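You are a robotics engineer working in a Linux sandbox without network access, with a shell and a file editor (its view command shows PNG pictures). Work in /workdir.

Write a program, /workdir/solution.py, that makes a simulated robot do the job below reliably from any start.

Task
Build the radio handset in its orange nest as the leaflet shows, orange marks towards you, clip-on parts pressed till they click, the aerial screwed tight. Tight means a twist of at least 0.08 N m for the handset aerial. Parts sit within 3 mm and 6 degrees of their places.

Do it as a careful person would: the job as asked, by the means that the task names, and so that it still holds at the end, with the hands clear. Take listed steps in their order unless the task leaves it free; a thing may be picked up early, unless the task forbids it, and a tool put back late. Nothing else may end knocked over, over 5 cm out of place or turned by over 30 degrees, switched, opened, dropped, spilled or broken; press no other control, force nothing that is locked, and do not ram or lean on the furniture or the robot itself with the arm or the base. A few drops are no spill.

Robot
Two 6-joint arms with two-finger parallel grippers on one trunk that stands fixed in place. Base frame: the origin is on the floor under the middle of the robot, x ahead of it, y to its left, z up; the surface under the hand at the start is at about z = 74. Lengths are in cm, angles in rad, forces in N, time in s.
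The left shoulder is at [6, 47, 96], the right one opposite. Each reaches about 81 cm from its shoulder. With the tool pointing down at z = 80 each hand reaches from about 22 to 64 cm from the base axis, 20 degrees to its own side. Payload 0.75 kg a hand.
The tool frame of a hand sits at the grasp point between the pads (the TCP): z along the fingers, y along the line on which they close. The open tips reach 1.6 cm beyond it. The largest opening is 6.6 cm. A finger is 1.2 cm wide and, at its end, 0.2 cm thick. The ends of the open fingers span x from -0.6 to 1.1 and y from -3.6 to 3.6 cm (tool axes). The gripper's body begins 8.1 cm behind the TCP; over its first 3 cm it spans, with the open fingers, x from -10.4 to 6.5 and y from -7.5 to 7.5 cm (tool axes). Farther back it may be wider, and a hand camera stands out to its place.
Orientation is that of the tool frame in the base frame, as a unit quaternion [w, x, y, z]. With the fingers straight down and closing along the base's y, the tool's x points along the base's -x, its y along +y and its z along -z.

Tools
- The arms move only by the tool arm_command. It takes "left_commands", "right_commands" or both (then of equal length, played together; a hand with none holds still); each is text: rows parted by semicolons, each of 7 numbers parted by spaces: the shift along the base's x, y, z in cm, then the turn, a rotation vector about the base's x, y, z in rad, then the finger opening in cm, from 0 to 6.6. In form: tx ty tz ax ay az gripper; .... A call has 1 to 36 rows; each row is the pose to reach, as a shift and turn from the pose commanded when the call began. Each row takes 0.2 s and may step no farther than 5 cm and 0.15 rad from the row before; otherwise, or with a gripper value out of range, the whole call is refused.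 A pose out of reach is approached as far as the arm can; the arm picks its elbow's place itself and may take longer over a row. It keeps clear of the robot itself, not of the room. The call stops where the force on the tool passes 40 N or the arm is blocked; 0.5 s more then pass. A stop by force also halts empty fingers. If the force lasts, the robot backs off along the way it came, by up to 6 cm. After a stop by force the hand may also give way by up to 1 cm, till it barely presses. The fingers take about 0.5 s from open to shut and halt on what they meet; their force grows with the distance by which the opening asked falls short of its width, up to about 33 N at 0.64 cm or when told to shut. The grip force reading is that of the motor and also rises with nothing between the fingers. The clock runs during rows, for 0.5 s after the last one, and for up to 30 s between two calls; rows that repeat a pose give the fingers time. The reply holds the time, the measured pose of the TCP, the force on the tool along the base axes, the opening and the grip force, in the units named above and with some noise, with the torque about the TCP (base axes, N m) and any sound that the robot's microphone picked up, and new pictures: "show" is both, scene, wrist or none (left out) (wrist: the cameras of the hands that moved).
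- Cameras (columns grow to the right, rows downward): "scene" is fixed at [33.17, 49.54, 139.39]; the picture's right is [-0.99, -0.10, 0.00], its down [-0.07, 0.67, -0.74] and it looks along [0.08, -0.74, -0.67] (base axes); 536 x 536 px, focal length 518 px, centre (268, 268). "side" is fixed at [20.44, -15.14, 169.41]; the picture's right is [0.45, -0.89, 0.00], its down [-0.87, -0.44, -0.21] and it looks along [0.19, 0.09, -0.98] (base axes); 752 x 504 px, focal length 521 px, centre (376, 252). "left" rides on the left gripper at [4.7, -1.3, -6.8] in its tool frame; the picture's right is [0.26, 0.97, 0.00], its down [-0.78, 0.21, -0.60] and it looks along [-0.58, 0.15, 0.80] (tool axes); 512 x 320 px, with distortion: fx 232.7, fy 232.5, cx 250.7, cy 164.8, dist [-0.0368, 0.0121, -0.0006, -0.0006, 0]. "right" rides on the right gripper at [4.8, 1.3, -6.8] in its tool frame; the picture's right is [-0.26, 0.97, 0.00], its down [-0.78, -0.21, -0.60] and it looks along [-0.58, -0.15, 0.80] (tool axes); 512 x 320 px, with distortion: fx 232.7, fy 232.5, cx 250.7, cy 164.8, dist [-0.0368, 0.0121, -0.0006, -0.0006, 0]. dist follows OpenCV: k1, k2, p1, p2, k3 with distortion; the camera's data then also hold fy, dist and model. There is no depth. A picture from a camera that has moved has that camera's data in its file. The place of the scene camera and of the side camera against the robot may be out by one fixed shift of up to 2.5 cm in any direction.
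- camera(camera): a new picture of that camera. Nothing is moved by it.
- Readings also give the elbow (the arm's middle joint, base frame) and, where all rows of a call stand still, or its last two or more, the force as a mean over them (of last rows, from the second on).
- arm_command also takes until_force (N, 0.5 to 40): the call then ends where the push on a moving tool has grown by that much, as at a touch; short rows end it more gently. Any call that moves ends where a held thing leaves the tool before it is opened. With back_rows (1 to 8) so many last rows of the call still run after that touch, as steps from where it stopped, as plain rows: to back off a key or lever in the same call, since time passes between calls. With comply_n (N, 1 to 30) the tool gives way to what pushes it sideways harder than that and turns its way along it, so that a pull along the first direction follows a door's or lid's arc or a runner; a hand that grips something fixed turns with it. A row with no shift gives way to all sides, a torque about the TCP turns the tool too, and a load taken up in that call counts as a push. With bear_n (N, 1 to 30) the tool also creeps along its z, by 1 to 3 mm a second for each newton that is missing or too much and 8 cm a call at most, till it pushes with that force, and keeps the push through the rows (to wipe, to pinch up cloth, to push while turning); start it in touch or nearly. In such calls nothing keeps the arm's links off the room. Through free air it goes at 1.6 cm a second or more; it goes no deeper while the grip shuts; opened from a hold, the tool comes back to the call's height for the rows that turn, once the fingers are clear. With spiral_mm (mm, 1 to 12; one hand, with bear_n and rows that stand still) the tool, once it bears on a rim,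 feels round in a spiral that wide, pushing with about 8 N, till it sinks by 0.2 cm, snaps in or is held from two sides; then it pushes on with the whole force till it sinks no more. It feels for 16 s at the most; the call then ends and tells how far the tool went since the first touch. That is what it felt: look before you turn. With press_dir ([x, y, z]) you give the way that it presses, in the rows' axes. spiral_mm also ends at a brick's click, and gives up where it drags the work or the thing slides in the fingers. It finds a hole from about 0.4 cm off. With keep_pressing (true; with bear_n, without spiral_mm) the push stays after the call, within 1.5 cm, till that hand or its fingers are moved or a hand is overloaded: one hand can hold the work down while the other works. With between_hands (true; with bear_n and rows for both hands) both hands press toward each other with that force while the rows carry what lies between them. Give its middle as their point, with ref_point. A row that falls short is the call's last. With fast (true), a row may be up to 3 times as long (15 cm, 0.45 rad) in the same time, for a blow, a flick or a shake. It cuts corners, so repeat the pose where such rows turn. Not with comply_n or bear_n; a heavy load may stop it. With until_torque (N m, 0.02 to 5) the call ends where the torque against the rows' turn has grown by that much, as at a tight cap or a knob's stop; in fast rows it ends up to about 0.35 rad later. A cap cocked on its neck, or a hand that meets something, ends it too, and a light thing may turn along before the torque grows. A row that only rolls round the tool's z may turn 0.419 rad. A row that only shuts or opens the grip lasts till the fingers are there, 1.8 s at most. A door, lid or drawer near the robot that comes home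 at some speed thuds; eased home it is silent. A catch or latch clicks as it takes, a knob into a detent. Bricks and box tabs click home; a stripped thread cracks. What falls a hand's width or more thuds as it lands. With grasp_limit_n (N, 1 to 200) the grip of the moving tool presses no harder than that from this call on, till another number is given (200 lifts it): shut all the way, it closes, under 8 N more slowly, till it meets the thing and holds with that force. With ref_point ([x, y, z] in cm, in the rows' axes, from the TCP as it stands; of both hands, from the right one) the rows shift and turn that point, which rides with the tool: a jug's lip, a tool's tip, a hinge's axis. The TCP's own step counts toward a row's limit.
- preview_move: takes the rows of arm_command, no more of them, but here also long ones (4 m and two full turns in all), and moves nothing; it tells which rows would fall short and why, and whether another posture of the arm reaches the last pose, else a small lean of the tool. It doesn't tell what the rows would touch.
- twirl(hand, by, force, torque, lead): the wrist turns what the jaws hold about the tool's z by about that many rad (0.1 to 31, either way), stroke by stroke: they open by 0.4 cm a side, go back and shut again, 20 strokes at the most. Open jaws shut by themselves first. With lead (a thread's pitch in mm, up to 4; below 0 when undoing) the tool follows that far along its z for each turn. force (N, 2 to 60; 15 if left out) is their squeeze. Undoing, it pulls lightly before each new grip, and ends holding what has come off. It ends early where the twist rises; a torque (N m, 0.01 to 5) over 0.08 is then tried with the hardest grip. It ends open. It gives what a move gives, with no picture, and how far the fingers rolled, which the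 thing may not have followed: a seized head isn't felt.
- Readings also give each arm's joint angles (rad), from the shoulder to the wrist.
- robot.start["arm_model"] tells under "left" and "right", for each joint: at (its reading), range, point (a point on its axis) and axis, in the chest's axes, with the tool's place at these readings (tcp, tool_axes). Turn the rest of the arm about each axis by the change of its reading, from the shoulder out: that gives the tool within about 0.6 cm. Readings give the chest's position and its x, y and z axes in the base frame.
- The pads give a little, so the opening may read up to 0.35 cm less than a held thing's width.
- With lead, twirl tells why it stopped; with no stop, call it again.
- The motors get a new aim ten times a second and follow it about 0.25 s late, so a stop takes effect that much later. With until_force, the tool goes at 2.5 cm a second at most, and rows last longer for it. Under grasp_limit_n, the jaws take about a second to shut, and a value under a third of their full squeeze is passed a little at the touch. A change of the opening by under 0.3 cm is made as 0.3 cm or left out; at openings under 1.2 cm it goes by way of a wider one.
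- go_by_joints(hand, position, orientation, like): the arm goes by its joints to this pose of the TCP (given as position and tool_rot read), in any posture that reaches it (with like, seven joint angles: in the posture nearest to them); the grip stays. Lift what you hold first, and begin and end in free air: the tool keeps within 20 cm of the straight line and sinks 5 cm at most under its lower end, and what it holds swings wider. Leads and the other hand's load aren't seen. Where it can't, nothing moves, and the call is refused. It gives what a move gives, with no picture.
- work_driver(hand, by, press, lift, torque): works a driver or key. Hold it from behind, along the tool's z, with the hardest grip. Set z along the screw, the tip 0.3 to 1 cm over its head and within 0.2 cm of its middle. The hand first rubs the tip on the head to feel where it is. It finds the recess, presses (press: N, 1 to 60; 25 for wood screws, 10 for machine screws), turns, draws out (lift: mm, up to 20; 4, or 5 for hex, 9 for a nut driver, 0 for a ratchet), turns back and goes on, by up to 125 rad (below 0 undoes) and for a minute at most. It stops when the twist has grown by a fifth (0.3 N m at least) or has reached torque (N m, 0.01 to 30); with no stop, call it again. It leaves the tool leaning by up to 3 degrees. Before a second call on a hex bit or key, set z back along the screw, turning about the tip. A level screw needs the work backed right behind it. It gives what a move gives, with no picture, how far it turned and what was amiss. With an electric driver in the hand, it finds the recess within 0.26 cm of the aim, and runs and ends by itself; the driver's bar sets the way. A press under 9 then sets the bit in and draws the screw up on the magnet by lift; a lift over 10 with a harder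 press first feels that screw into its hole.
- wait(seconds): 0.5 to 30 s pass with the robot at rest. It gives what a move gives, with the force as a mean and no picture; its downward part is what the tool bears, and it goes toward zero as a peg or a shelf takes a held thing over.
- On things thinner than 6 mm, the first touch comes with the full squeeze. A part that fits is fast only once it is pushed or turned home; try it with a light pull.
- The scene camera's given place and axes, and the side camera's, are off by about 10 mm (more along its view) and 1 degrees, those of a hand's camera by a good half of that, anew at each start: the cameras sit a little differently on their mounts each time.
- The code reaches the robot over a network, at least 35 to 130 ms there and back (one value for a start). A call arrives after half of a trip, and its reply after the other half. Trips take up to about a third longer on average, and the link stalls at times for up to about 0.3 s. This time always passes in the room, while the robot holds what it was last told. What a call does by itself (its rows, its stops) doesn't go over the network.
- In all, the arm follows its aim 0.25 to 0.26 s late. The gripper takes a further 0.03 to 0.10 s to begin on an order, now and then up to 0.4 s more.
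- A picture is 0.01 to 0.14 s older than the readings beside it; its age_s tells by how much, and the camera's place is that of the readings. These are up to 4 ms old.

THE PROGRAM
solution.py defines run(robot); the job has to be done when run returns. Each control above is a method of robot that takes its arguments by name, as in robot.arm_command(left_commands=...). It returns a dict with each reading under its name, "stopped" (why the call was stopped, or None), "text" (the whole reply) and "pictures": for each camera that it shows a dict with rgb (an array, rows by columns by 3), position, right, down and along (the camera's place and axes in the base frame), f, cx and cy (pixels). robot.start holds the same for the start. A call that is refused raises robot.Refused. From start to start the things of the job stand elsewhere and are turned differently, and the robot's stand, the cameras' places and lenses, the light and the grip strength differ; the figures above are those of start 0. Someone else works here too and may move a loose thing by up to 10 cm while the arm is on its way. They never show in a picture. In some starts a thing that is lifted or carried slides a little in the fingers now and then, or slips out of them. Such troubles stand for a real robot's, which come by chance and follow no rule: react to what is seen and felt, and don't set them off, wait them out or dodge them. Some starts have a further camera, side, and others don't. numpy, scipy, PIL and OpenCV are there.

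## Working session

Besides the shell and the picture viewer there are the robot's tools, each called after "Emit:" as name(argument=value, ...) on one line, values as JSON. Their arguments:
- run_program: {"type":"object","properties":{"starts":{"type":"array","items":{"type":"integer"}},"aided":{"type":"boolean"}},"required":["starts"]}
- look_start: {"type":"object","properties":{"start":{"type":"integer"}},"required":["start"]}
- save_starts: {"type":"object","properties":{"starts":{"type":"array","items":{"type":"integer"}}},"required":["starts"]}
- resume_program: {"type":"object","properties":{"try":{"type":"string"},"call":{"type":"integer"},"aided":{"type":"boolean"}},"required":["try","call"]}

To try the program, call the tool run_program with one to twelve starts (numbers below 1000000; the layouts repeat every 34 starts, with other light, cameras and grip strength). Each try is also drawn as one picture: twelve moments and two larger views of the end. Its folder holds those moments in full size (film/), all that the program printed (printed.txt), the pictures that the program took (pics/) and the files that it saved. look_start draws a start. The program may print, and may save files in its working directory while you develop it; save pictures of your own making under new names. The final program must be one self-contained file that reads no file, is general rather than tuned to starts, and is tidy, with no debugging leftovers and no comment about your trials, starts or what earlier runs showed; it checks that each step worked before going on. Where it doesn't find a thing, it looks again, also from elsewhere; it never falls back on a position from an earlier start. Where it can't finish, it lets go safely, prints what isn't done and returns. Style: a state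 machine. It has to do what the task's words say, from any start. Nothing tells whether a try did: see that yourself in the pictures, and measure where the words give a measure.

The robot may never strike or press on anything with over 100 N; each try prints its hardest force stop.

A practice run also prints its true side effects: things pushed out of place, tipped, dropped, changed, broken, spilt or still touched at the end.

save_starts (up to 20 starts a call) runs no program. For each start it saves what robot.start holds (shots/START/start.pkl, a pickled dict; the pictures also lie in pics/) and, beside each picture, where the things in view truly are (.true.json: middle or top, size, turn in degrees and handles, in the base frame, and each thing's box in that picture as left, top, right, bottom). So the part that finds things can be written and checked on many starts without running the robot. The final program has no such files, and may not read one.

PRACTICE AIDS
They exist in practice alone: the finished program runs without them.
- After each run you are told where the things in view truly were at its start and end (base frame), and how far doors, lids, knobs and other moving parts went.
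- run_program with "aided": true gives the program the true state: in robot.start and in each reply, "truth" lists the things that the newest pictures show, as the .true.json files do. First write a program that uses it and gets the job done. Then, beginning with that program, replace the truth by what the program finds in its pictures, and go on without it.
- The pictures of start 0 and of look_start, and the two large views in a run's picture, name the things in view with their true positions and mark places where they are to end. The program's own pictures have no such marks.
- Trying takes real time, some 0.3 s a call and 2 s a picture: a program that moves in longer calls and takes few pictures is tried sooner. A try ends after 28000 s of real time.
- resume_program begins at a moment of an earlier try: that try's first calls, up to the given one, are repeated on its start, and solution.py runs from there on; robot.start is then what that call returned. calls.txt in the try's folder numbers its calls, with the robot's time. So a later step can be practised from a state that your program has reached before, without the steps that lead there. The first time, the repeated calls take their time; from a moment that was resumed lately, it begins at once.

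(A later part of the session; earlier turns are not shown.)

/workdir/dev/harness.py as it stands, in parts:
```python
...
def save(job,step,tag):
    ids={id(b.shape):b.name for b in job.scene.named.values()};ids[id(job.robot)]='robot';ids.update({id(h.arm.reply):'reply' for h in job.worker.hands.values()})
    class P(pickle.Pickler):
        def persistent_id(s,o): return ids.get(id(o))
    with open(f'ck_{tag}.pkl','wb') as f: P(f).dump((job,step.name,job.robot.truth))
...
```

View /workdir/tmp/s74.png

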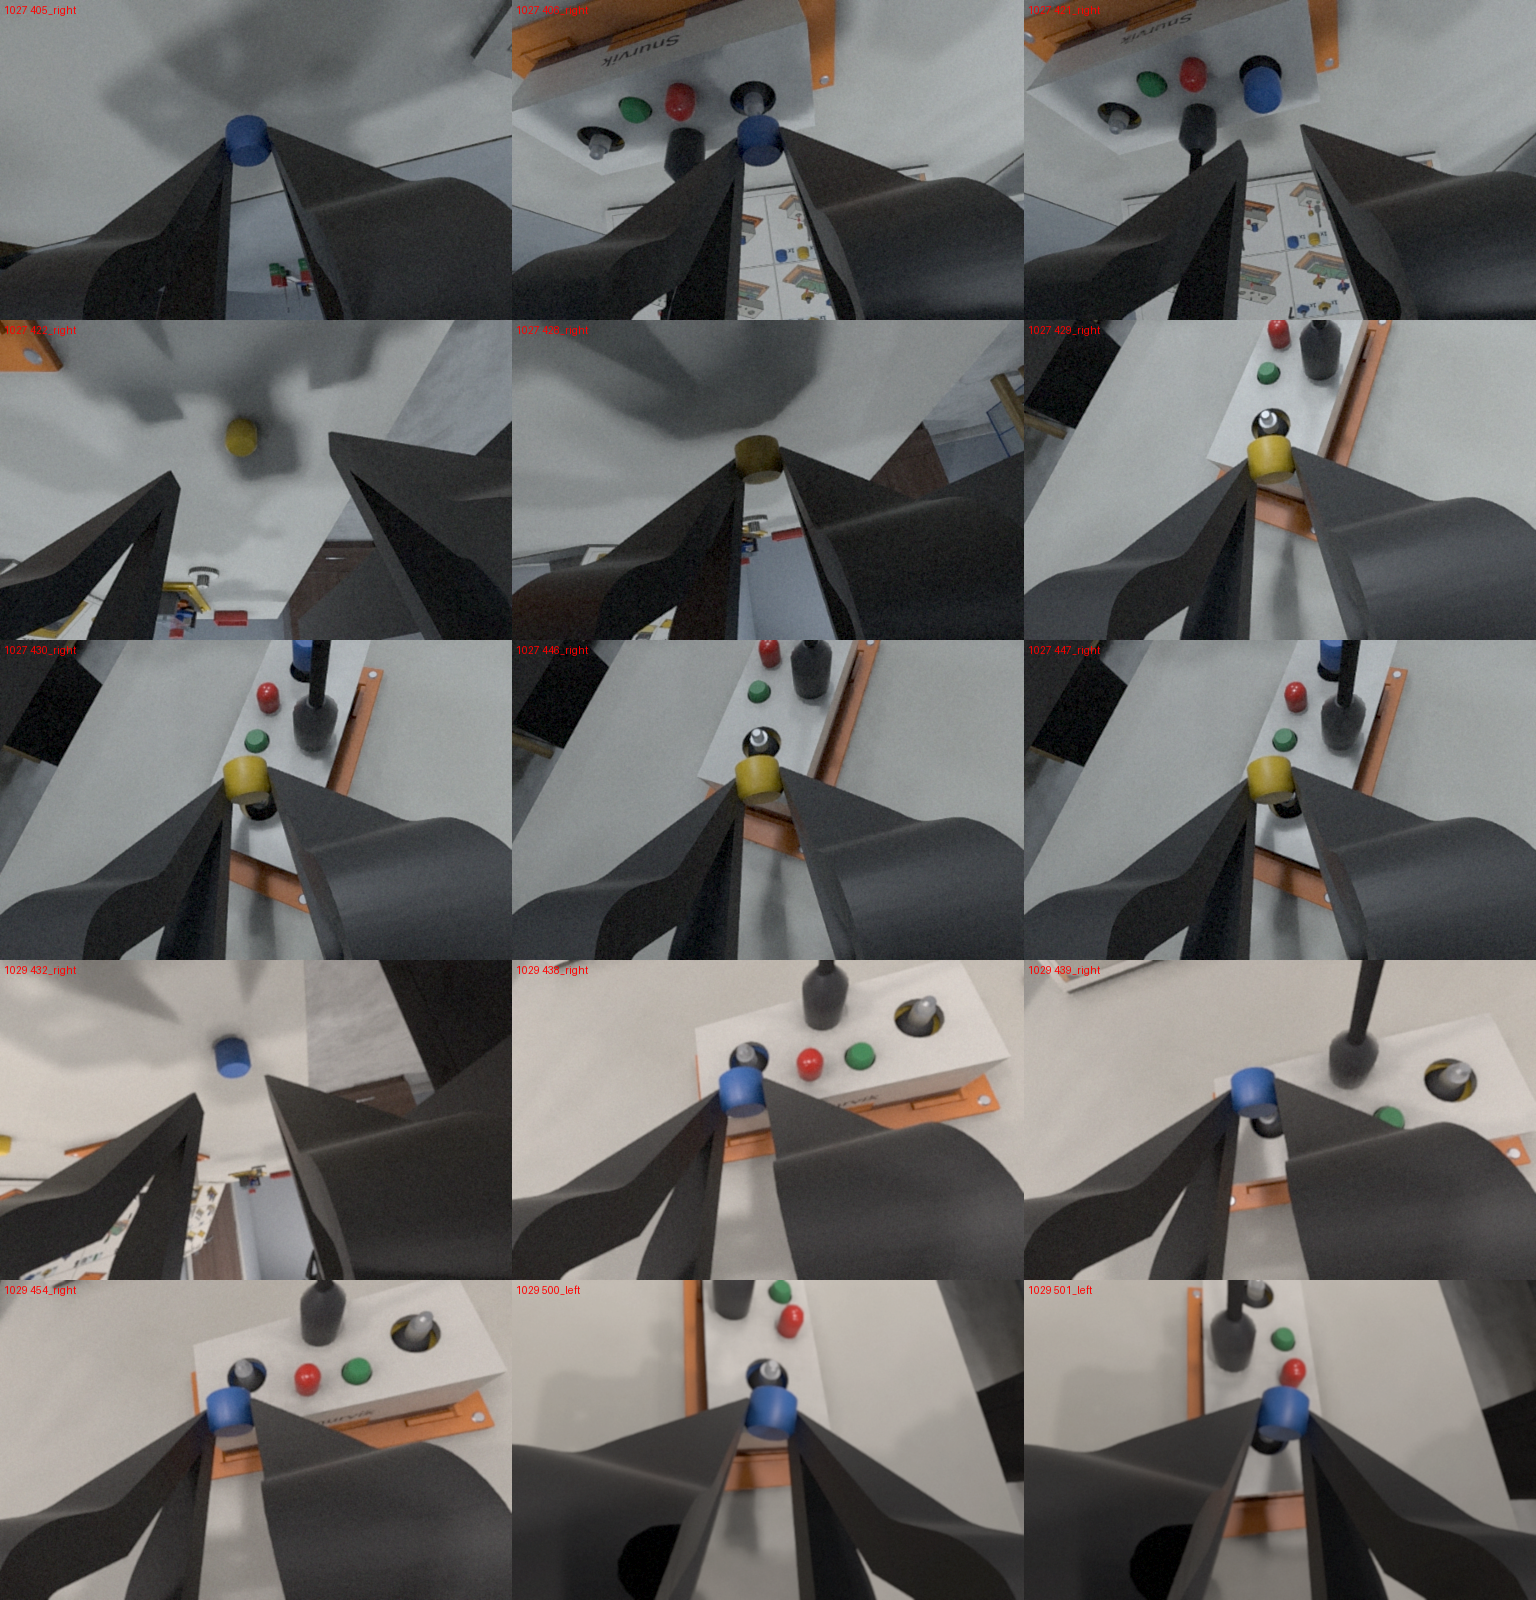

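```bash
cd /workdir; python3 - <<'E'
from PIL import Image,ImageDraw
import numpy as np,cv2,glob,os
def crop(s,n,col):
    a=np.array(Image.open(f'runs/074_start{s}/pics/{n}.png').convert('RGB')).astype(float)
    r,g,b=a[...,0],a[...,1],a[...,2]
    m=((b>1.6*r)&(b>1.25*g)&(b>30)) if col=='b' else ((g>1.9*b)&(r<1.45*g)&(r>0.95*g)&(g>20))
    k,l,st,c=cv2.connectedComponentsWithStats(cv2.morphologyEx(m.astype('u1'),cv2.MORPH_OPEN,np.ones((3,3))))
    if k<2: return Image.new('RGB',(200,200))
    i=1+np.argmax(st[1:,4]/(1+((c[1:,0]-250)**2+(c[1:,1]-130)**2)/100**2));x,y=c[i];h=int(max(st[i,2:4])*0.75)
    p=Image.fromarray(a.astype('u1')).crop((int(x-h),int(y-h),int(x+h),int(y+h))).resize((200,200),Image.BICUBIC)
    q=np.array(p).astype(float);q=255*(q/q.max())**0.7;p=Image.fromarray(q.astype('u1'));ImageDraw.Draw(p).text((2,2),f'{s} {n}',fill='red');return p
items=[(1027,n+'_right','b') for n in('398','399','405','406','421')]+[(1027,n+'_right','y') for n in('422','423','428','429','478','482','483','484','485','486','491','544','545','551','552')]+[(1029,n,'b') for n in('431_right','432_right','437_right','438_right','486_right','490_right','491_right','493_right','495_left','499_left','500_left','552_left','553_left','555_left','561_left')]
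im=Image.new('RGB',(1400,1000))
for i,it in enumerate(items): im.paste(crop(*it),(200*(i%7),200*(i//7)))
im.save('tmp/s74b.png')
E
grep -n "def knob_shape" -A14 solution.py; grep -n "ends_alike\|stands_on_its_head\|mishaps\|UPSIDE_DOWN" solution.py | cut -c1-190; cat runs/074_start1027/pics/429_right.json | head -c 600
```

```text
342:def knob_shape(profile, paint, bore):
343-    radius, height = profile[0][0], profile[-1][1]
344-    shape = Shape().lathe(0, 0, profile, paint, 0).disc(0, 0, 0, bore, 'dark', -Z)
345-    for out in (X, Y, -X, -Y):
346-        shape.dot(paint, out, radius * out + 0.4 * height * Z)
347-        shape.dot(paint, Z, 0.1 * out + height * Z)
348-    return shape
349-
350-
351-def aerial_shape():
352-    shape = Shape().lathe(0, 0, [(0.97, 0), (0.97, 1.92), (0.28, 2.62)], 'dark', 0)
353-    shape.lathe(0, 0, [(0.28, 2.62), (0.28, 8.14)], 'dark', 0).lathe(0, 0, [(0.39, 8.14), (0.39, 8.85)], 'dark', 0)
354-    for out in (X, Y, -X, -Y):
355-        shape.dot('dark', out, 0.95 * out + Z, 0.28 * out + 5 * Z, 0.37 * out + 8.5 * Z)
356-    return shape.dot('dark', Z, 8.95 * Z)
257:UPRIGHT, ON_SIDE, ON_EDGE, UPSIDE_DOWN = np.eye(3), turn(np.pi / 2 * X), turn(np.pi / 2 * Y), turn(np.pi * X)
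334:    shape.add(Shape().box((-6.72, 6.72), (-2.62, 2.62), (-ceiling, 0), 'plain', hollow=True), frame(UPSIDE_DOWN))
381:        self.faint = self.ends_alike = name == 'crystal'
406:        return np.array(turns + [self.about_middle(UPSIDE_DOWN) @ pose for pose in turns if self.ends_alike])
411:            return np.array([self.about_middle(turn(k * np.pi / 2 * Y) @ side) for k in range(4) for side in (UPRIGHT, UPSIDE_DOWN)])
439:        self.falls, self.last_seen, self.merit, self.turned, self.mishaps = falls, None, 0.0, 0.0, []
450:    def stands_on_its_head(self):
452:        self.local, self.ends_alike = self.local @ self.about_middle(UPSIDE_DOWN if self.pose[2, 2] > 0 else UPRIGHT), False
459:    tumbling = (UPRIGHT, ON_SIDE, UPSIDE_DOWN)
483:             falls=(UPSIDE_DOWN, *ON_ENDS)),
488:             falls=(UPSIDE_DOWN, ON_SIDE.T, ON_ENDS[0])),
490:             [Hold(1, ((-6.4, 6.4), (-2.3, 2.3), (0.85, 1.4)), along((-3, -1.5, 0, 1.5, 3), 1.13))], falls=(UPSIDE_DOWN, *ON_ENDS)),
496:             0.4, ROUND, (ON_SIDE, UPRIGHT, UPSIDE_DOWN), [round_hold(0.6, 0, 2.2), end_hold(0.35, 2.48)]),
503:             falls=(turn(-0.17 * X) @ UPSIDE_DOWN, ON_SIDE, ON_SIDE.T, *ON_ENDS)),
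1268:        for tool in self.part.mishaps:
1683:        part.ends_alike, part.turned = part.name == 'crystal', 0.0
1853:            turned = pose @ body.about_middle(UPSIDE_DOWN) if body.symmetry == ROUND else spun(pose, np.pi, apply(pose, body.shape.centre))
2159:                part.local, part.ends_alike = part.local @ part.about_middle(ON_EDGE), True
2211:        steady = part.rests + (UPSIDE_DOWN,) * (part.name == 'crystal')
2225:        hand.load.stands_on_its_head()
2276:        if len(hand.load_shares) > 1 and max(hand.load_shares) < 0.4 and len(part.mishaps) < 4 and not part.faint:
2603:                self.part.mishaps.append(self.part.pose @ self.move.reach if step is Step.PICK else self.hand.pose)
2715:            self.part.stands_on_its_head()
{"position": [46.55, -12.81, 90.21], "right": [0.9179, 0.3449, -0.1964], "down": [0.2894, -0.9202, -0.2634], "along": [-0.2716, 0.185, -0.9444], "f": 232.7, "cx": 250.7, "cy": 164.8, "fy": 232.5, "dist": [-0.0368, 0.0121, -0.0006, -0.0006, 0], "model": "radial", "age_s": 0.034}
```

View /workdir/tmp/s74b.png

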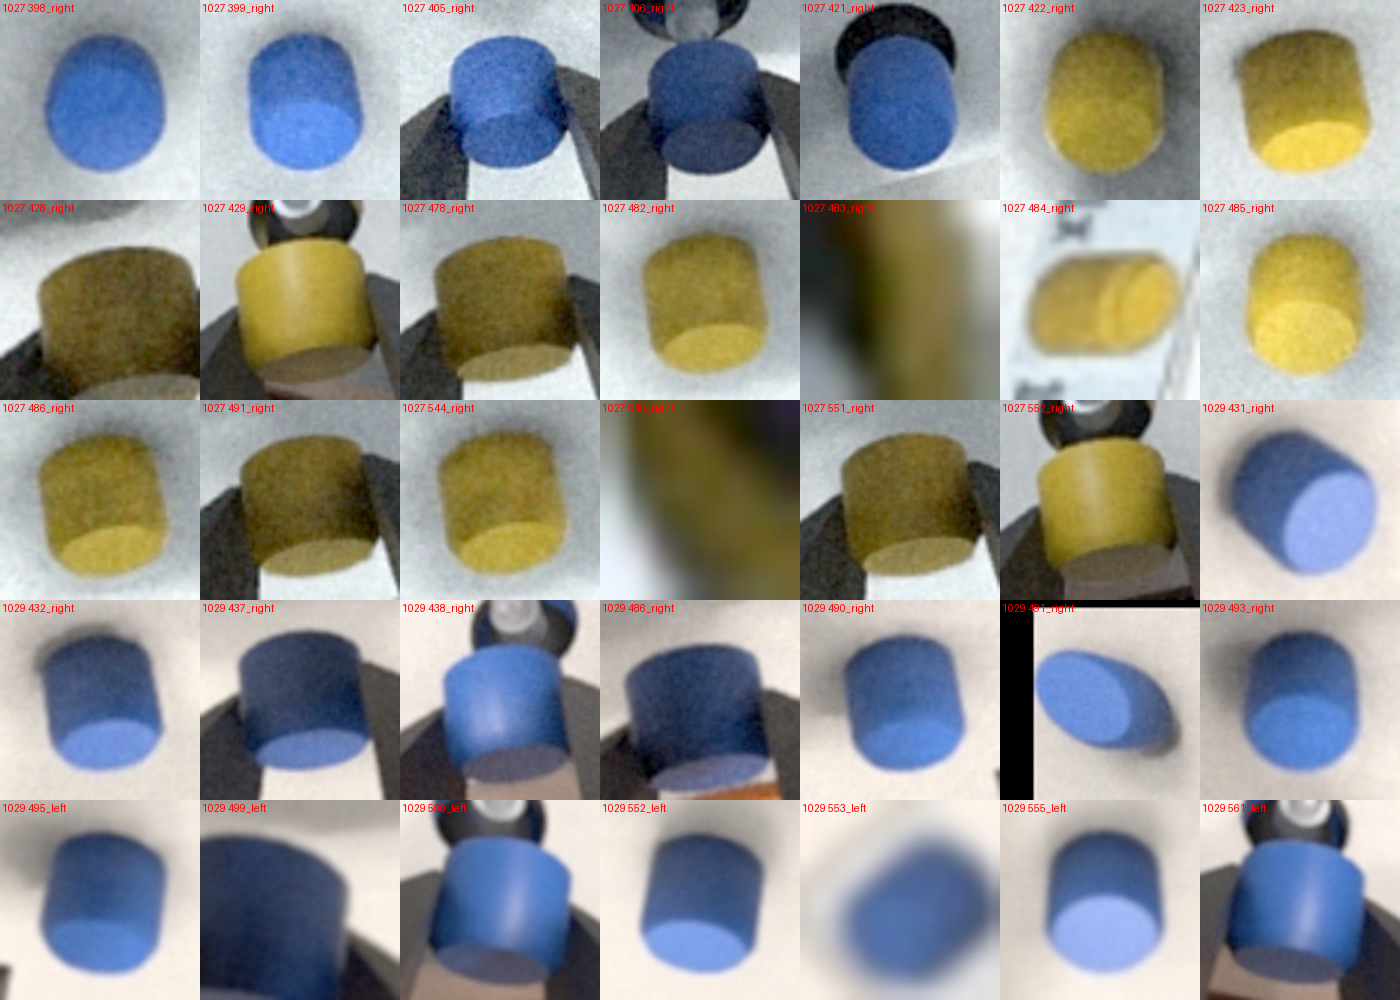

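```bash
cd /workdir; sed -n 372,438p solution.py; sed -n 1676,1900p solution.py
```

```text
class Body:
    """A rigid thing that looks alike in so many turns, with its pose on its carrier: the floor (None), the nest or a hand."""

    def __init__(self, name, shape, symmetry, rests):
        self.name, self.shape, self.symmetry, self.rests = name, shape, symmetry, rests
        self.carrier = self.local = None
        self.fitted = False
        self.faint = self.ends_alike = name == 'crystal'
        self.clear_share = 0.7 if self.faint else 0.58

    @property
    def known(self):
        return self.local is not None

    @property
    def pose(self):
        return self.local if self.carrier is None else self.carrier.pose @ self.local

    @property
    def middle(self):
        return apply(self.pose, self.shape.centre)

    def correct(self, step):
        if self.known:
            self.local = nudge(self.local, step)

    def about_middle(self, rotation):
        return frame(rotation, self.shape.centre - rotation @ self.shape.centre)

    def turns(self, count=None):
        """The changes of pose that make no difference, as far as is known."""
        turns = [frame(turn(angle * Z)) for angle in np.linspace(0, 2 * np.pi, count or self.symmetry, endpoint=False)]
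        return np.array(turns + [self.about_middle(UPSIDE_DOWN) @ pose for pose in turns if self.ends_alike])

    def looks(self):
        """The changes of pose that a camera cannot tell."""
        if self.name == 'crystal':
            return np.array([self.about_middle(turn(k * np.pi / 2 * Y) @ side) for k in range(4) for side in (UPRIGHT, UPSIDE_DOWN)])
        return self.turns(360 if self.symmetry == ROUND else None)

    def nearest(self, pose, like, by_looks=False):
        """Of the poses that are the same as this one, that which is turned least from like."""
        poses = pose @ (self.looks() if by_looks or self.symmetry == ROUND else self.turns())
        return poses[np.einsum('nij,ij->n', poses[:, :3, :3], like[:3, :3]).argmax()]

    def alike(self, pose, other):
        step = gap(self.nearest(pose, other, by_looks=True), other)
        return np.linalg.norm(step[:3]) < 0.2 and np.linalg.norm(step[3:]) < 0.8

    def resting(self, rotation, place):
        """The pose with this rotation in which the thing stands on a point."""
        offset = rotation @ self.shape.centre
        offset[2] = (self.shape.hull @ rotation[2]).min()
        return frame(rotation, place - offset)


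class Part(Body):
    """A part of the kit. It meets its host from entry above its seat on; its joint is loose, a clip or a thread.

    A part with slack can slide so far from its seat along its own x. Falls are further ways to rest, once it has been lost.
    """

    def __init__(self, name, shape, host, seat, entry, symmetry, rests, holds, joint='clip', slack=0.0, falls=()):
        super().__init__(name, shape, symmetry, rests)
        self.host, self.seat, self.entry, self.holds, self.joint, self.slack = host, seat, entry, holds, joint, slack
        self.put(part, self.nest, pose, spreads(pose, np.eye(3), (0.005, 0.005, yaw), (place, place, 0.05), part.shape.centre))

    def lose(self, part):
        if part.known:
            part.last_seen = part.middle
        part.carrier = part.local = None
        part.fitted = part.sure = part.doubted = part.caught = False
        part.ends_alike, part.turned = part.name == 'crystal', 0.0

    def seat_of(self, part):
        """Where the part belongs, by where its host is."""
        host = self.named[part.host]
        if host is self.nest or not host.fitted:
            return self.nest.pose @ part.seat
        level = host.nearest(host.local, np.eye(4))
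        return self.nest.pose @ shift(*(level[:3, 3] - host.seat[:3, 3])) @ spun(part.seat, heading(level), host.seat[:3, 3])

    @property
    def deck(self):
        """The height of the handset's top face over the table."""
        tops = (('cover', COVER_TOP), ('board', BOARD_TOP), ('case', CASE_FLOOR))
        return next((self.named[name].seat[2, 3] + top for name, top in tops if self.named[name].fitted), NEST_TOP)

    @property
    def exposed(self):
        """The fitted parts that show from above."""
        lid = max((k for k, part in enumerate(self.parts) if part.fitted and part.name in ('board', 'cover')), default=0)
        return [part for k, part in enumerate(self.parts) if part.fitted and (k >= lid or part.name == 'button')]

    def offset(self, part):
        """By how much the part is turned and shifted from its seat."""
        return gap(part.nearest(self.seat_of(part), part.pose), part.pose)

    def relief(self, without=(), fitted=()):
        """All things but some and those in a hand, with some taken to be at their seats already."""
        lying = [body for body in self.named.values() if body.known and body.carrier in (None, self.nest)]
        things = [(body.shape, self.seat_of(body) if body in fitted else body.pose) for body in lying if body not in without]
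        places = [(part.middle if part.known else part.last_seen, part) for part in self.parts]
        return Relief(self.nest.pose[:3, 3], things, [(place, np.ptp(part.shape.hull, axis=0)[:2].max() / 2 + 2)
                                                      for place, part in places if place is not None])


# ---------------------------------------------------------------- finding things

# What gives a thing away from above: its paint, the height and half width of the spot, and the spot's place on it.
TELLS = {'nest': ('orange', NEST_TOP, 4.4, (0, 0, NEST_TOP)), 'cover': ('dark', COVER_TOP, 1.0, (STICK_X, 0, COVER_TOP)),
         'case': ('dark', 0.8, 3.2, (0, 0, 0.8)), 'board': ('green', 1.2, 2.8, (0, 0, BOARD_TOP)),
         'battery': ('orange', 1.2, 1.6, (-0.2, 0, 0.85)), 'blue stick': ('blue', 1.5, 1.0, (0, 0, 0.6)),
         'yellow stick': ('yellow', 1.5, 1.0, (0, 0, 0.6)), 'aerial': ('dark', 1.2, 1.0, (0, 0, 1.1)),
         'blue cap': ('blue', 0.8, 0.9, (0, 0, 0.7)), 'yellow cap': ('yellow', 0.8, 0.9, (0, 0, 0.7)),
         'button': ('green', 0.7, 0.8, (0, 0, 1.2)), 'lens': ('red', 0.7, 0.6, (0, 0, 0.65)),
         'crystal': ('edgy', 0.6, 0.7, (0, 0, 0.7))}
FALLEN_TELLS = {**TELLS, 'cover': ('edgy', 2.5, 2.5, (4.8, 0, COVER_TOP / 2))}


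def detail(seen):
    """How much a picture tells of points at these places in the camera's axes."""
    return np.minimum(25 / np.linalg.norm(seen, axis=-1), 1.6) ** 4


@dataclass
class Sighting:
    """A pose at which a thing may be, how much speaks for it (0 to 1), and how much less for any other."""
    pose: np.ndarray
    merit: float = 0.0
    lead: float = 0.0


class Finder:
    """Searches pictures for things, on a chart of the table."""

    CELL = 0.25
    CHART = np.stack(np.meshgrid(np.arange(16, 80, CELL), np.arange(-50, 48, CELL), [0.0]), -1)[:, :, 0]

    def __init__(self, scene):
        self.scene = scene

    def region(self, centre=(46, 0), radius=60):
        """The cells within a radius of a point, on the bench round the nest."""
        near = np.linalg.norm(self.CHART[..., :2] - centre[:2], axis=-1) < radius
        if self.scene.nest.known:
            x, y, _ = np.moveaxis(self.CHART - self.scene.nest.middle, -1, 0)
            near &= (x > -21) & (x < 24) & (y > -33) & (y < 35.5)
        return near

    def sharpness(self, view, height, obstacles, step=1):
        """The chart's pixels in a view, and how sharply it shows each cell; nil where one of the obstacles is in the way."""
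        seen = apply(inverse(view.pose), self.CHART[::step, ::step] + (self.scene.level + height) * Z)
        pixels, taken = view.project(seen), np.zeros_like(view.blocked)
        for other in obstacles:
            if apply(view.sees(other), other.shape.hull)[:, 2].min() > 0.5:
                cv2.fillConvexPoly(taken, silhouette(view, other.shape, view.sees(other)), 1)
        free = view.shows(pixels) & (seen[..., 2] > 2) & (view.sample(pixels, cv2.dilate(taken, np.ones((7, 7)))) == 0)
        return pixels, (free * detail(seen)).astype(np.float32)

    def seeds(self, views, body, region, most, base=0.0, fallen=False):
        """Places that have the body's paint and about its size in all views that show them, and how well each stands out."""
        paint, height, size, _ = (FALLEN_TELLS if fallen else TELLS)[body.name]
        total = weight = 0
        for view in views:
            if paint == 'edgy':
                xx, _, yy = view.slopes[0]
                layer = np.minimum(np.sqrt(xx + yy) / 0.05, 1)[FARTHEST:-FARTHEST, FARTHEST:-FARTHEST] * view.paints[..., 0]
            else:
                layer = np.ascontiguousarray(view.paints[..., PAINTS.index(paint)])
            obstacles = [other for other in self.scene.others(view, body) if not (other.fitted and base > 0.4)]
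            pixels, sharp = self.sharpness(view, base + height, obstacles)
            total, weight = total + sharp * view.sample(pixels, layer), weight + sharp
        inner, outer = (cv2.GaussianBlur(total / (weight + 0.05), (0, 0), k * size / self.CELL) for k in (0.7, 1.6))
        response = inner - (0.6 if paint == 'edgy' else 1.3) * outer
        if body.faint:
            response = inner - 0.8 * cv2.dilate(inner, cv2.circle(np.zeros((19, 19), np.uint8), (9, 9), 9, 1))
        peaks = (response >= cv2.dilate(response, np.ones((int(2 * size / self.CELL) | 1,) * 2))) & region
        peaks &= response > max(0.05, 0.3 * response[peaks].max(initial=0))
        order = np.argsort(-response[peaks])[:most]
        return self.CHART[peaks][order] + (self.scene.level + base + height) * Z, response[peaks][order]

    def judge(self, view, body, pose, screens, place=0.25):
        """The best match of a thing that rests at about this pose in the camera's axes, and its merit by edges and paint."""
        cov = spreads(pose, view.pose[:3, :3].T, (0.025, 0.025, 0.1), (place, place, 0.2), body.shape.centre)
        if not self.scene.nest.known:
            cov += self.scene.belief.hand_spread(view, pose)
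        match = self.scene.fit_near(view, body, pose, cov, screens)
        paint = paint_agreement(view, body.shape, match.pose, screens)
        right_way = (lettering(view, match.pose) if body.name == 'battery' else bareness(view, match.pose) if body.name == 'case'
                     else bore(view, body.shape, match.pose) if body.symmetry == ROUND and body.joint == 'clip' else 0.0)
        return match, match.share * (0.8 if paint is None else 0.2 + 0.8 * paint) * (1 + 0.3 * min(right_way, 0))

    def scan(self, view, body, seed, base=0.0, fallen=False):
        """The best matches of a body that rests in any of its ways with its tell at about the seed."""
        _, _, size, spot = (FALLEN_TELLS if fallen else TELLS)[body.name]
        scale, floor = view.focal[0] / np.linalg.norm(seed - view.pose[:3, 3]), (self.scene.level + base) * Z
        back, tried = inverse(view.pose), []
        screens = self.scene.screens(view, body, back @ body.resting(np.eye(3), seed * [1, 1, 0] + floor))
        for rest in [rest for rest in body.falls if not body.towers(rest)] if fallen else body.rests:
            radius = np.linalg.norm(((body.shape.hull - spot) @ rest.T)[:, :2], axis=1).max()
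            turns = body.symmetry if abs(rest[2, 2]) > 0.9 else 1
            count = 1 if turns == ROUND else max(3, int(np.ceil(max(16, 1.3 * radius * scale) / turns)))
            for k in range(count):
                pose = body.resting(turn(2 * np.pi * k / count / turns * Z) @ rest, floor)
                pose = shift(*(seed - apply(pose, spot))[:2]) @ pose
                score, pose = slide_search(view, body.shape, back @ pose, 0.9 * size * scale + 3, screens)
                tried.append((score + 0.3 * (paint_agreement(view, body.shape, pose, screens) or 0), pose))
        tried.sort(key=lambda entry: -entry[0])
        poses = [pose for score, pose in tried[:4] if score > tried[0][0] - 0.15]
        return sorted((self.judge(view, body, pose, screens) for pose in poses), key=lambda entry: -entry[1])

    def clearest(self, views, body, pose):
        """The views that show a body at this pose, the clearest first, each with its weight and what stands in front."""
        shown = []
        for view in views:
            seen = inverse(view.pose) @ pose
            corners = apply(seen, body.shape.hull)
            if corners[:, 2].min() > 2 and view.shows(view.project(corners)).any():
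                screens = self.scene.screens(view, body, seen)
                free = view.shows(view.project(corners))
                for screen, place in screens:
                    free &= ~screen.hides(inverse(place)[:3, 3], apply(inverse(place), corners))
                weight = free.mean() ** 2 * (25 / max(np.linalg.norm(corners.mean(axis=0)), 15)) ** 3
                shown += [(weight, view, screens)] if weight > 0.05 else []
        return sorted(shown, key=lambda entry: -entry[0])

    def weigh(self, views, body, pose):
        """What the clearest views make of a body at about this pose."""
        shown = self.clearest(views, body, pose)[:4]
        judged = [(weight, view, *self.judge(view, body, inverse(view.pose) @ pose, screens, 0.35)) for weight, view, screens in shown]
        if not judged:
            return Sighting(pose)
        _, view, match, _ = max(judged, key=lambda entry: entry[0] * entry[3] ** 4)
        merit = sum(entry[0] * entry[3] for entry in judged) / (sum(entry[0] for entry in judged) + 0.05)
        usual = abs(pose[2, 2] - body.rests[0][2, 2]) < 0.5
        return Sighting(view.pose @ match.pose, merit * (1.0 if usual else 0.9))

    def compare(self, views, body, poses):
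        """The best of these poses and their half turns, with its lead over the others."""
        distinct = []
        for pose in poses:
            turned = pose @ body.about_middle(UPSIDE_DOWN) if body.symmetry == ROUND else spun(pose, np.pi, apply(pose, body.shape.centre))
            for pose in (pose, turned):
                if len(distinct) < 6 and not any(body.alike(pose, other) for other in distinct):
                    distinct.append(pose)
        best, *others = sorted((self.weigh(views, body, pose) for pose in distinct), key=lambda sighting: -sighting.merit)
        best.lead = best.merit - max((other.merit for other in others if not body.alike(other.pose, best.pose)), default=0)
        return best

    def find_lying(self, views, part, region, base, fallen):
        best = Sighting(np.eye(4))
        for seed, response in zip(*self.seeds(views, part, region, 5, base, fallen)):
            trust = min(response / 0.45, 1.1) if part.faint else 1.0
            if best.merit > 0.6 * trust:
                break
            upright = part.resting(np.eye(3), seed * [1, 1, 0] + (self.scene.level + base) * Z)
            found = [(merit, view.pose @ match.pose) for _, view, _ in self.clearest(views, part, upright)[:2]
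                     for match, merit in self.scan(view, part, seed, base, fallen)[:3] if merit > 0.25]
            if found:
                sighting = self.compare(views, part, [pose for _, pose in sorted(found, key=lambda entry: -entry[0])])
                sighting.merit *= trust
                best = max(best, sighting, key=lambda sighting: sighting.merit)
        return best

    def find(self, views, part, region, base=0.0):
        """The likeliest pose of a part within the region, on a surface this high. One that has been lost may have fallen over."""
        best = self.find_lying(views, part, region, base, fallen=False)
        if best.merit < 0.6 and part.falls and part.last_seen is not None:
            best = max(best, self.find_lying(views, part, region, base, fallen=True), key=lambda sighting: sighting.merit)
        return best

    def lack(self, views, region):
        """Points on the bare parts of the region, and by how much the views fall short of showing each sharply."""
        points, lack = self.CHART[::8, ::8] + (self.scene.level + 0.4) * Z, region[::8, ::8] * 1.0
        for view in views:
            lack -= np.minimum(self.sharpness(view, 0.4, self.scene.others(view, None), 8)[1], 0.8)
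        for body in self.scene.named.values():
            if body.known:
                lack[body.shape.holds(apply(inverse(body.pose), points), grow=1.2)] = 0
        return points[lack > 0], lack[lack > 0]

    def find_nest(self, view):
        """Takes the nest from a view; tells whether it showed it."""
        nest, belief = self.scene.nest, self.scene.belief
        found = [entry for seed in self.seeds([view], nest, self.region(radius=32), 2)[0] for entry in self.scan(view, nest, seed)]
        match, merit = max(found, key=lambda entry: entry[1] * entry[0].count, default=(None, 0))
        if merit < 0.55 or match.count < 110:
            return False
        pose = view.pose @ match.pose
```

```bash
cd /workdir; sed -n 1990,2170p solution.py; sed -n 2570,2660p solution.py
```

```text
            seen = placed(np.linalg.inv(cameras[mine]), points)
            gains[mine] = blank.shows(blank.project(seen), 12) * np.minimum(detail(seen), 0.8)
        chosen = []
        while len(chosen) < most and len(tools):
            worth = np.minimum(gains, lack) @ lack
            best = (worth / (4 + costs)).argmax()
            if worth[best] < (1.5 if chosen or views else 0):
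                break
            chosen.append(best)
            lack = np.maximum(lack - gains[best], 0)
        views = list(views)
        for k in sorted(chosen, key=lambda k: (sides[k] in self.parked, sides[k], tools[k][0, 3])):
            views.append(self.view_from(sides[k], tools[k]))
            self.see(views[-1])
        return views

    def place(self, part, pose):
        """Takes a part to be where it has been sighted, on the table or on other things."""
        pose = part.nearest(pose, part.pose, by_looks=True) if part.known else pose
        if apply(pose, part.shape.hull)[:, 2].min() < self.scene.level + 0.4:
            self.scene.lay(part, pose)
        else:
            self.scene.put(part, self.scene.nest, pose, spreads(pose, np.eye(3), 0.05, 0.25))

    def pick_out(self, views, parts, region, base=0.0):
        """Finds what it can of the parts in the views, the plainest first."""
        for part in sorted(parts, key=lambda part: list(TELLS).index(part.name)):
            left = region.copy()
            for _, place in filter(lambda lead: lead[0] is part, self.false_leads):
                left &= ~self.finder.region(place, 1.5)
            sighting = Sighting(np.eye(4)) if part.known else self.finder.find(views, part, left, base)
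            if sighting.merit > (0.3 if part.faint else 0.42):
                self.place(part, sighting.pose)

    def search_handset(self, part):
        """Looks for a part that may have been left at its seat, or have fallen on to the handset."""
        seat, views = self.scene.seat_of(part), []
        for _ in range(2):
            views.append(self.close_look(self.scene.nest, raised(self.scene.nest.pose, self.scene.deck), views))
            self.see(views[-1])
        sighting = self.finder.compare(views, part, [raised(seat, height) for height in (0, part.entry)])
        if sighting.merit > 0.55:
            self.place(part, sighting.pose)
        self.pick_out(views, [part], self.finder.region(self.scene.nest.middle, 8), self.scene.deck)

    def search(self, parts, attempt):
        """Looks for lost parts, first round where each was last seen, then over the whole bench."""
        views = []
        for part in parts:
            if part.last_seen is not None and not part.known:
                region = self.finder.region(part.last_seen, 10 + np.ptp(part.shape.hull, axis=0).max() / 2)
                for most in (1, 4):
                    if not part.known:
                        views = self.look_over(region, 22, views, most)
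                        self.pick_out(views, [part], region)
                if not part.known and (attempt > 1 or np.linalg.norm((part.last_seen - self.scene.nest.middle)[:2]) < 12):
                    self.search_handset(part)
        if not all(part.known for part in parts):
            views = self.look_over(self.finder.region(), (22, 19, 25)[attempt % 3], views, 14)
            self.pick_out(views, parts, self.finder.region())

    def close_look(self, part, pose, avoid):
        """A view of a part at this pose, from near by and from elsewhere than the views to avoid."""
        middle = apply(pose, part.shape.centre)
        for distance in 12.5 + 0.55 * np.ptp(part.shape.hull, axis=0).max() + np.array([0, 4, 9]):
            sides, tools, cameras, costs = self.viewpoints([middle], distance)
            if len(tools):
                break
        else:
            raise Setback(f'no camera gets near the {part.name}')
        ways = unit(cameras[:, :3, 3] - middle)
        lying = part.symmetry == ROUND and abs(pose[2, 2]) < 0.5
        costs += 4 * np.maximum(0, 0.6 - np.abs(ways @ pose[:3, 2])) if lying else 4 * np.abs(ways[:, 2] - 0.93)
        for view in avoid:
            costs += 3 * np.exp(8 * (ways @ unit(view.pose[:3, 3] - middle) - 1))
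        sight = middle + ways[:, None] * np.linspace(1.5, 9, 12)[:, None]
        costs += 3 * (sight[..., 2] < self.scene.relief(without=[part]).height(sight, 0.6)).any(axis=1)
        blanks = {side: hand.blank(WIDEST) for side, hand in self.hands.items()}
        corners = placed(np.linalg.inv(cameras) @ pose, part.shape.hull)
        costs += [4 * (1 - blanks[side].shows(blanks[side].project(seen), 8).mean()) for side, seen in zip(sides, corners)]
        return self.view_from(sides[costs.argmin()], tools[costs.argmin()])

    def inspect(self, part):
        """Makes sure, from near by, where and how a loose part lies; tells whether it is there."""
        pose, views = part.pose, []
        base = max(0.0, apply(pose, part.shape.hull)[:, 2].min() - self.scene.level)
        while len(views) < 3:
            views.append(self.close_look(part, pose, views))
            share = self.see(views[-1], part)
            sighting = self.finder.compare(views, part, [part.pose if share > 0.4 else pose])
            if sighting.merit < 0.6 or part.faint:
                found = self.finder.find(views, part, self.finder.region(part.middle, 3 + np.ptp(part.shape.hull, axis=0).max() / 2), base)
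                sighting = self.finder.compare(views, part, [found.pose, sighting.pose]) if found.merit else sighting
            if sighting.merit > 0.45 and sighting.lead > 0.13 and len(views) > part.faint or sighting.merit < 0.2:
                break
        if sighting.merit < 0.4:
            return False
        if share < 0.58 or not part.alike(sighting.pose, part.pose):
            self.place(part, sighting.pose)
            self.scene.take_in(views[-1], part)
        part.sure, part.doubted, part.merit = True, False, sighting.merit
        return True


# ---------------------------------------------------------------- taking parts up and fitting them


def bell(offset, spread):
    return np.exp(-0.5 * (offset / spread) ** 2) / spread


class Seeker:
    """Where to set a part down next, given where it has been blocked and how the arm tends to miss."""

    SPAN = np.linspace(-0.4, 0.4, 41)
    PLACES = np.stack(np.meshgrid(SPAN, SPAN), -1)

    def __init__(self, doubt):
        far = np.linalg.norm(self.PLACES, axis=-1)
        self.chances = bell(far, doubt) + 0.15 * bell(far, 2.5 * doubt)
        self.drift, self.wanted = np.zeros(2), np.zeros(2)

    def aim(self):
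        self.wanted = self.PLACES.reshape(-1, 2)[cv2.GaussianBlur(self.chances, (0, 0), 2.2).argmax()]
        return self.wanted - self.drift

    def landed(self, place):
        self.drift += 0.5 * np.clip(place - self.wanted, -0.2, 0.2)

    def blocked(self, place):
        self.chances *= 1 - 0.85 * np.exp(-(np.linalg.norm(self.PLACES - place, axis=-1) / 0.08) ** 4)


class Worker(Looker):
    """What the hands can do with a part."""

    def __init__(self, robot):
        super().__init__(robot)
        self.pad_gives = []

    def reach_for(self, hand, part, move):
        """Brings the open fingers round a part, with a last look on the way; gives the tool's goal."""
        view = hand.travel(part.pose @ move.reach @ shift(z=-STANDOFF), self.scene.relief(), move.opening, look=True)
        if self.see(view, part) < 0.35:
            part.doubted = True
            raise Setback(f'the {part.name} is not where it was')
        goal, relief = part.pose @ move.reach, self.scene.relief(without=[part])
        if not np.isfinite(hand.postures(goal[None])[1] + relief.crowding(goal[None], move.grasp.width, move.opening - 0.3, 0.0)):
            raise Setback(f'there is no room to take the {part.name} so')
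        hand.glide(goal @ shift(z=-0.7), 1.2)
        hand.learn(goal @ shift(z=-0.7))
        hand.glide(goal, hand.SLOW)
        hand.settle(goal, 0.15, tries=2)
        if np.linalg.norm(hand.miss(goal)) > 0.7:
            hand.arm.lost, part.sure = True, False
            raise Setback(f'the fingers do not get round the {part.name}')
        return goal

    def take(self, hand, part, move):
        """Grips a part. The crystal's two long sides look alike; if the grip shows them swapped, it is let go again."""
        goal, grasp = self.reach_for(hand, part, move), move.grasp
        hand.grip(0.0, grasp.hold.squeeze)
        give = grasp.width - hand.arm.width
        missed = not -0.2 < give < min(0.45, 0.7 * grasp.width)
        swapped = (part.name == 'crystal' and grasp.width > 1 and not missed
                   and (hand.arm.width + np.median(self.pad_gives or 0.11) > 1.35) != (grasp.width > 1.35))
        if missed or swapped:
            hand.grip(move.opening)
            if swapped:
                part.local, part.ends_alike = part.local @ part.about_middle(ON_EDGE), True
            self.scene.put(part, self.scene.nest, part.pose, spreads(part.pose, np.eye(3), 0.04, 0.15))
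            part.sure = self.see(hand.glide(hand.pose @ shift(z=-STANDOFF), look=True), part) > 0.4 and swapped
            if missed:
                raise Setback(f'the fingers did not close on the {part.name}')
            return False
        if part.name in ('case', 'battery', 'board'):
            self.pad_gives.append(give)
        pose = nudge(hand.pose, gap(hand.pose, goal) * [0, 1, 0, 1, 0, 1]) @ inverse(grasp.pose)
        self.scene.put(part, hand, pose, np.zeros((6, 6)))
        hand.load, hand.held_width, hand.load_shares = part, hand.arm.width, []
        hand.may_have_slid(1.0)
    TURN_OVER = auto()
    SCREW = auto()
    RELEASE = auto()
    PRESS = auto()
    VERIFY = auto()
    REVIEW = auto()
    PRESS_AGAIN = auto()
    RECOVER = auto()
    FINISH = auto()
    DONE = auto()


class Job:
    """The state machine. Each step is a method that gives the next step, or raises a setback."""

    MOST_SETBACKS, MOST_PICKS, MOST_SEARCHES, MOST_DEAD_ENDS = 40, 16, 6, 6

    def __init__(self, robot):
        self.robot, self.worker = robot, Worker(robot)
        self.scene, self.foreman = self.worker.scene, Foreman(self.worker.scene, self.worker.hands)
        self.part = self.move = self.hand = None
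        self.surveyed = self.last_move = self.home = self.tight = self.undone_clip = self.misfit = False
        self.setbacks = self.recoveries = self.dead_ends = self.failed_picks = 0
        self.picks, self.searches, self.unclipped = Counter(), Counter(), []

    def advance(self, step):
        try:
            return getattr(self, step.name.lower())()
        except (Setback, self.robot.Refused) as trouble:
            print(f'Setback in {step.name}: {trouble}')
            self.setbacks += 1
            self.misfit |= step is Step.INSERT and self.hand.holding
            if step in (Step.PICK, Step.INSERT, Step.SCREW):
                self.part.mishaps.append(self.part.pose @ self.move.reach if step is Step.PICK else self.hand.pose)
            return Step.RECOVER if self.setbacks < self.MOST_SETBACKS else Step.FINISH

    def survey(self):
        worker = self.worker
        for hand in worker.hands.values():
            hand.arm.regain()
        views = [view for side in SIDES for view in worker.calibrate(side)]
        bench = worker.finder.region()
        worker.pick_out(worker.look_over(bench, 24, views, 12), self.scene.parts, bench)
        self.surveyed = True
        return Step.CHOOSE

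    def choose(self):
        """What has to be found out before the next move. A part that is not due yet may stay lost for now."""
        loose, cover = self.foreman.loose(), self.scene.named['cover']
        if self.unclipped:
            return Step.PRESS_AGAIN
        if not loose or self.misfit or any(hand.arm.popped for hand in self.worker.hands.values()):
            return Step.REVIEW
        for self.part in loose:
            if self.part.known and self.part.doubted:
                return Step.LOCATE
        self.part = loose[0]
        if self.picks[self.part] >= self.MOST_PICKS or not self.part.known and self.searches[self.part] >= self.MOST_SEARCHES:
            return Step.FINISH
        if self.searches[self.part] and self.foreman.under_cover(self.part) and self.dead_ends < 2 and self.picks[cover] < 8:
            return Step.PLAN
        if not self.part.known or any(not part.known and self.searches[part] < 2 for part in loose):
            return Step.SEARCH
        return Step.PLAN if self.part.sure else Step.LOCATE

    def search(self):
        lost = [part for part in self.foreman.loose() if not part.known]
        self.searches.update(lost)
        self.worker.search(lost, max(self.searches[part] for part in lost))
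        self.worker.false_leads = [(part, place) for part, place in self.worker.false_leads if part.known]
        return Step.CHOOSE

    def locate(self):
        part = self.part
        if self.worker.inspect(part):
            self.searches[part] = 0
            part.caught &= np.linalg.norm(self.scene.offset(part) * [3, 3, 0, 1, 1, 0.3]) < 0.6
        else:
            self.give_up_place(f'The {part.name} is not where it was thought to be.')
        return Step.CHOOSE

    def give_up_place(self, reason):
        """The part is to be sought anew, and first elsewhere."""
        print(reason)
        self.worker.false_leads.append((self.part, self.part.middle))
        self.scene.lose(self.part)
        self.failed_picks = 0

    def plan(self):
        self.part, moves = self.foreman.next_moves({part for part, count in self.picks.items() if count > 3})
        self.dead_ends += not moves
```

```bash
cd /workdir; grep -n "^class View" -A32 solution.py; grep -n "^class HandView" -A28 solution.py; grep -n "def fit_near" -A16 solution.py; grep -n "^def bore" -A16 solution.py; grep -n "^class Scene" -A22 solution.py; grep -n "def screens" -A12 solution.py; grep -n "def others" -A8 solution.py;  grep -n "def level" -B1 -A4 solution.py; grep -n "def hand_spread" -A10 solution.py; grep -ln "def compare\|def inspect" src/*.py; ls runs/074_start1029/*.pkl runs/069_start170/start.pkl
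```

```text
521:class View:
522-    """One picture, white-balanced, with its lens."""
523-
524-    def __init__(self, picture):
525-        rgb = np.asarray(picture['rgb'], np.float32)
526-        coarse = cv2.resize(rgb, None, fx=0.125, fy=0.125, interpolation=cv2.INTER_AREA).reshape(-1, 3)
527-        grey = coarse[np.ptp(coarse, axis=1) < 0.3 * coarse.max(axis=1)]
528-        grey = grey if len(grey) > 50 else coarse
529-        bright = grey[grey.sum(axis=1) >= np.percentile(grey.sum(axis=1), 70)]
530-        self.rgb = rgb / np.maximum(np.median(bright, axis=0), 1).astype(np.float32)
531-        self.size = np.array(rgb.shape[1::-1])
532-        self.focal = np.array([picture['f'], picture.get('fy', picture['f'])], float)
533-        self.middle = np.array([picture['cx'], picture['cy']], float) - PIXEL_ORIGIN
534-        self.lens = np.array(picture.get('dist', np.zeros(5)), float)
535-        self.told = frame(squared_up(np.array([picture[k] for k in ('right', 'down', 'along')], float).T),
536-                          picture['position'])
537-        self.blocked = np.zeros(rgb.shape[:2], np.uint8)
538-
539-    def project(self, points):
540-        """Pixels of points that are given in the camera's axes."""
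541-        flat = points[..., :2] / np.maximum(points[..., 2:], 0.3)
542-        x, y = flat[..., 0], flat[..., 1]
543-        k1, k2, p1, p2 = self.lens[:4]
544-        r2 = np.minimum(x * x + y * y, 3.0)
545-        scale = 1 + r2 * (k1 + r2 * k2)
546-        bent = np.stack([x * scale + 2 * p1 * x * y + p2 * (r2 + 2 * x * x),
547-                         y * scale + 2 * p2 * x * y + p1 * (r2 + 2 * y * y)], -1)
548-        return bent * self.focal + self.middle
549-
550-    def rays(self, pixels):
551-        matrix = np.array([[self.focal[0], 0, self.middle[0]], [0, self.focal[1], self.middle[1]], [0, 0, 1]])
552-        flat = cv2.undistortPoints(np.asarray(pixels, float).reshape(-1, 1, 2), matrix, self.lens).reshape(-1, 2)
553-        return np.c_[flat, np.ones(len(flat))]
1350:class HandView(View):
1351-    """A picture from a hand's camera."""
1352-
1353-    def __init__(self, picture, hand, width):
1354-        super().__init__(picture)
1355-        self.hand, self.joints, self.width = hand, hand.arm.joints, width
1356-        block_fingers(self, hand.calibration.mount, self.width)
1357-
1358-    @property
1359-    def pose(self):
1360-        return self.hand.calibration.tool(self.joints) @ self.hand.calibration.mount
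1361-
1362-    def sees(self, body):
1363-        """The body's pose in the camera's axes, as far as it is known."""
1364-        return inverse(self.pose) @ body.pose
1365-
1366-
1367-def line(start, goal, count):
1368-    step = np.r_[rotvec(goal[:3, :3] @ start[:3, :3].T), (goal - start)[:3, 3]]
1369-    return [frame(turn(k * step[:3]) @ start[:3, :3], start[:3, 3] + k * step[3:]) for k in np.linspace(0, 1, count)]
1370-
1371-
1372-class Hand:
1373-    """An arm with its gripper and camera, moved in true poses."""
1374-
1375-    FAST, SLOW, TURN = 4.2, 0.5, 0.135
1376-
1377-    def __init__(self, robot, side, belief):
1378-        self.robot, self.side, self.belief = robot, side, belief
1599:    def fit_near(self, view, body, pose, cov, screens):
1600-        """The best match near a pose that is known this well."""
1601-        firm, doubt = np.linalg.inv(cov), pixel_doubt(view, body.shape, pose, cov)
1602-        starts = [pose]
1603-        if doubt > 1.5:
1604-            centre = apply(pose, body.shape.centre)
1605-            along = centre @ pose[:3, :3]
1606-            scale = np.sqrt(along @ cov[3:, 3:] @ along) / (centre @ centre)
1607-            vague = scale * np.ptp(silhouette(view, body.shape, pose), axis=0).max() > 3
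1608-            starts += [slide_search(view, body.shape, shift(*(k * scale * centre)) @ pose, 3 * doubt + 2, screens)[1]
1609-                       for k in ((-1.4, 0, 1.4) if vague else (0,))]
1610-        reaches = (10, 7, 5, 3, 2, 1.5, 1.5)[np.searchsorted([-8, -5, -1.5], -doubt):]
1611-        return max((refine(view, body.shape, start, pose, firm, screens, reaches) for start in starts), key=lambda m: m.count)
1612-
1613-    def match(self, view, body):
1614-        """The best match where a body is thought to be; None if too little of it shows."""
1615-        pose = view.sees(body)
752:def bore(view, shape, pose):
753-    """Whether the end of a knob that faces the eye looks as it should, from -1 to 1: the lower one is hollow, and so darker inside."""
754-    facing = unit(inverse(pose)[:3, 3] - shape.centre)[2]
755-    circle = spins(2, np.arange(12) * np.pi / 6)[..., 0]
756-    end, radius = (2 * shape.centre, 0.39) if facing > 0 else (0 * Z, 0.47)
757-    pixels = view.project(apply(pose, end + np.stack([0.12 * circle, radius * circle])))
758-    if not view.shows(pixels).all():
759-        return 0.0
760-    middle, rim = view.sample(pixels).max(axis=2)
761-    closed = np.clip((np.median(middle) / (np.percentile(rim, 20) + 0.005) - 0.85) / 0.12, -1, 1)
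762-    return closed * np.sign(facing) * np.clip(5 * abs(facing) - 1, 0, 1)
763-
764-
765-def paint_agreement(view, shape, pose, screens=()):
766-    """How well the shape's paints are seen where they should be (0 to 1); None where none is in view."""
767-    dots, eye = np.array(shape.dots).reshape(-1, 7), inverse(pose)[:3, 3]
768-    sight, seen = unit(eye - dots[:, :3]), apply(pose, dots[:, :3])
1571:class Scene:
1572-    """The nest and the parts, as the hands' cameras have shown them."""
1573-
1574-    def __init__(self, belief):
1575-        self.belief = belief
1576-        self.nest, self.parts = Body('nest', nest_shape(), 2, (UPRIGHT,)), kit()
1577-        self.nest.fitted = True
1578-        self.named = {body.name: body for body in (self.nest, *self.parts)}
1579-
1580-    @property
1581-    def level(self):
1582-        return self.nest.pose[2, 3] if self.nest.known else TABLE
1583-
1584-    def others(self, view, body):
1585-        return [other for other in self.named.values()
1586-                if other is not body and other.known and other.carrier in (None, self.nest, view.hand)]
1587-
1588-    def screens(self, view, body, pose):
1589-        """The things that may hide some of a body at this pose in the camera's axes."""
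1590-        x, y, w, h = cv2.boundingRect(silhouette(view, body.shape, pose))
1591-        found = []
1592-        for other in self.others(view, body):
1593-            place = view.sees(other)
1588:    def screens(self, view, body, pose):
1589-        """The things that may hide some of a body at this pose in the camera's axes."""
1590-        x, y, w, h = cv2.boundingRect(silhouette(view, body.shape, pose))
1591-        found = []
1592-        for other in self.others(view, body):
1593-            place = view.sees(other)
1594-            a, b, c, d = cv2.boundingRect(silhouette(view, other.shape, place))
1595-            if apply(place, other.shape.hull)[:, 2].min() > 0.5 and a < x + w and x < a + c and b < y + h and y < b + d:
1596-                found.append((other.shape, place))
1597-        return found
1598-
1599-    def fit_near(self, view, body, pose, cov, screens):
1600-        """The best match near a pose that is known this well."""
1584:    def others(self, view, body):
1585-        return [other for other in self.named.values()
1586-                if other is not body and other.known and other.carrier in (None, self.nest, view.hand)]
1587-
1588-    def screens(self, view, body, pose):
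1589-        """The things that may hide some of a body at this pose in the camera's axes."""
1590-        x, y, w, h = cv2.boundingRect(silhouette(view, body.shape, pose))
1591-        found = []
1592-        for other in self.others(view, body):
1580-    @property
1581:    def level(self):
1582-        return self.nest.pose[2, 3] if self.nest.known else TABLE
1583-
1584-    def others(self, view, body):
1585-        return [other for other in self.named.values()
1092:    def hand_spread(self, view, pose):
1093-        """The covariance, against the camera, that the arm alone gives to a fixed thing seen at this pose."""
1094-        sensitivity, slot = view.hand.calibration.sensitivity(view.joints, view.pose @ pose), self.slots[view.hand.calibration]
1095-        return sensitivity @ self.cov[slot, slot] @ sensitivity.T
1096-
1097-    def absorb(self, view, body, match):
1098-        """Takes in a match that was made with the present spread as its prior."""
1099-        sensitivity, firm = self.sensitivity(view, body), np.linalg.inv(self.spread(view, body))
1100-        gain = self.cov @ sensitivity.T @ firm
1101-        before = view.sees(body)
1102-        wanted = sensitivity @ gain @ gap(before, match.pose)
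src/65_find.py
src/68_look.py
runs/069_start170/start.pkl
ls: cannot access 'runs/074_start1029/*.pkl': No such file or directory
```

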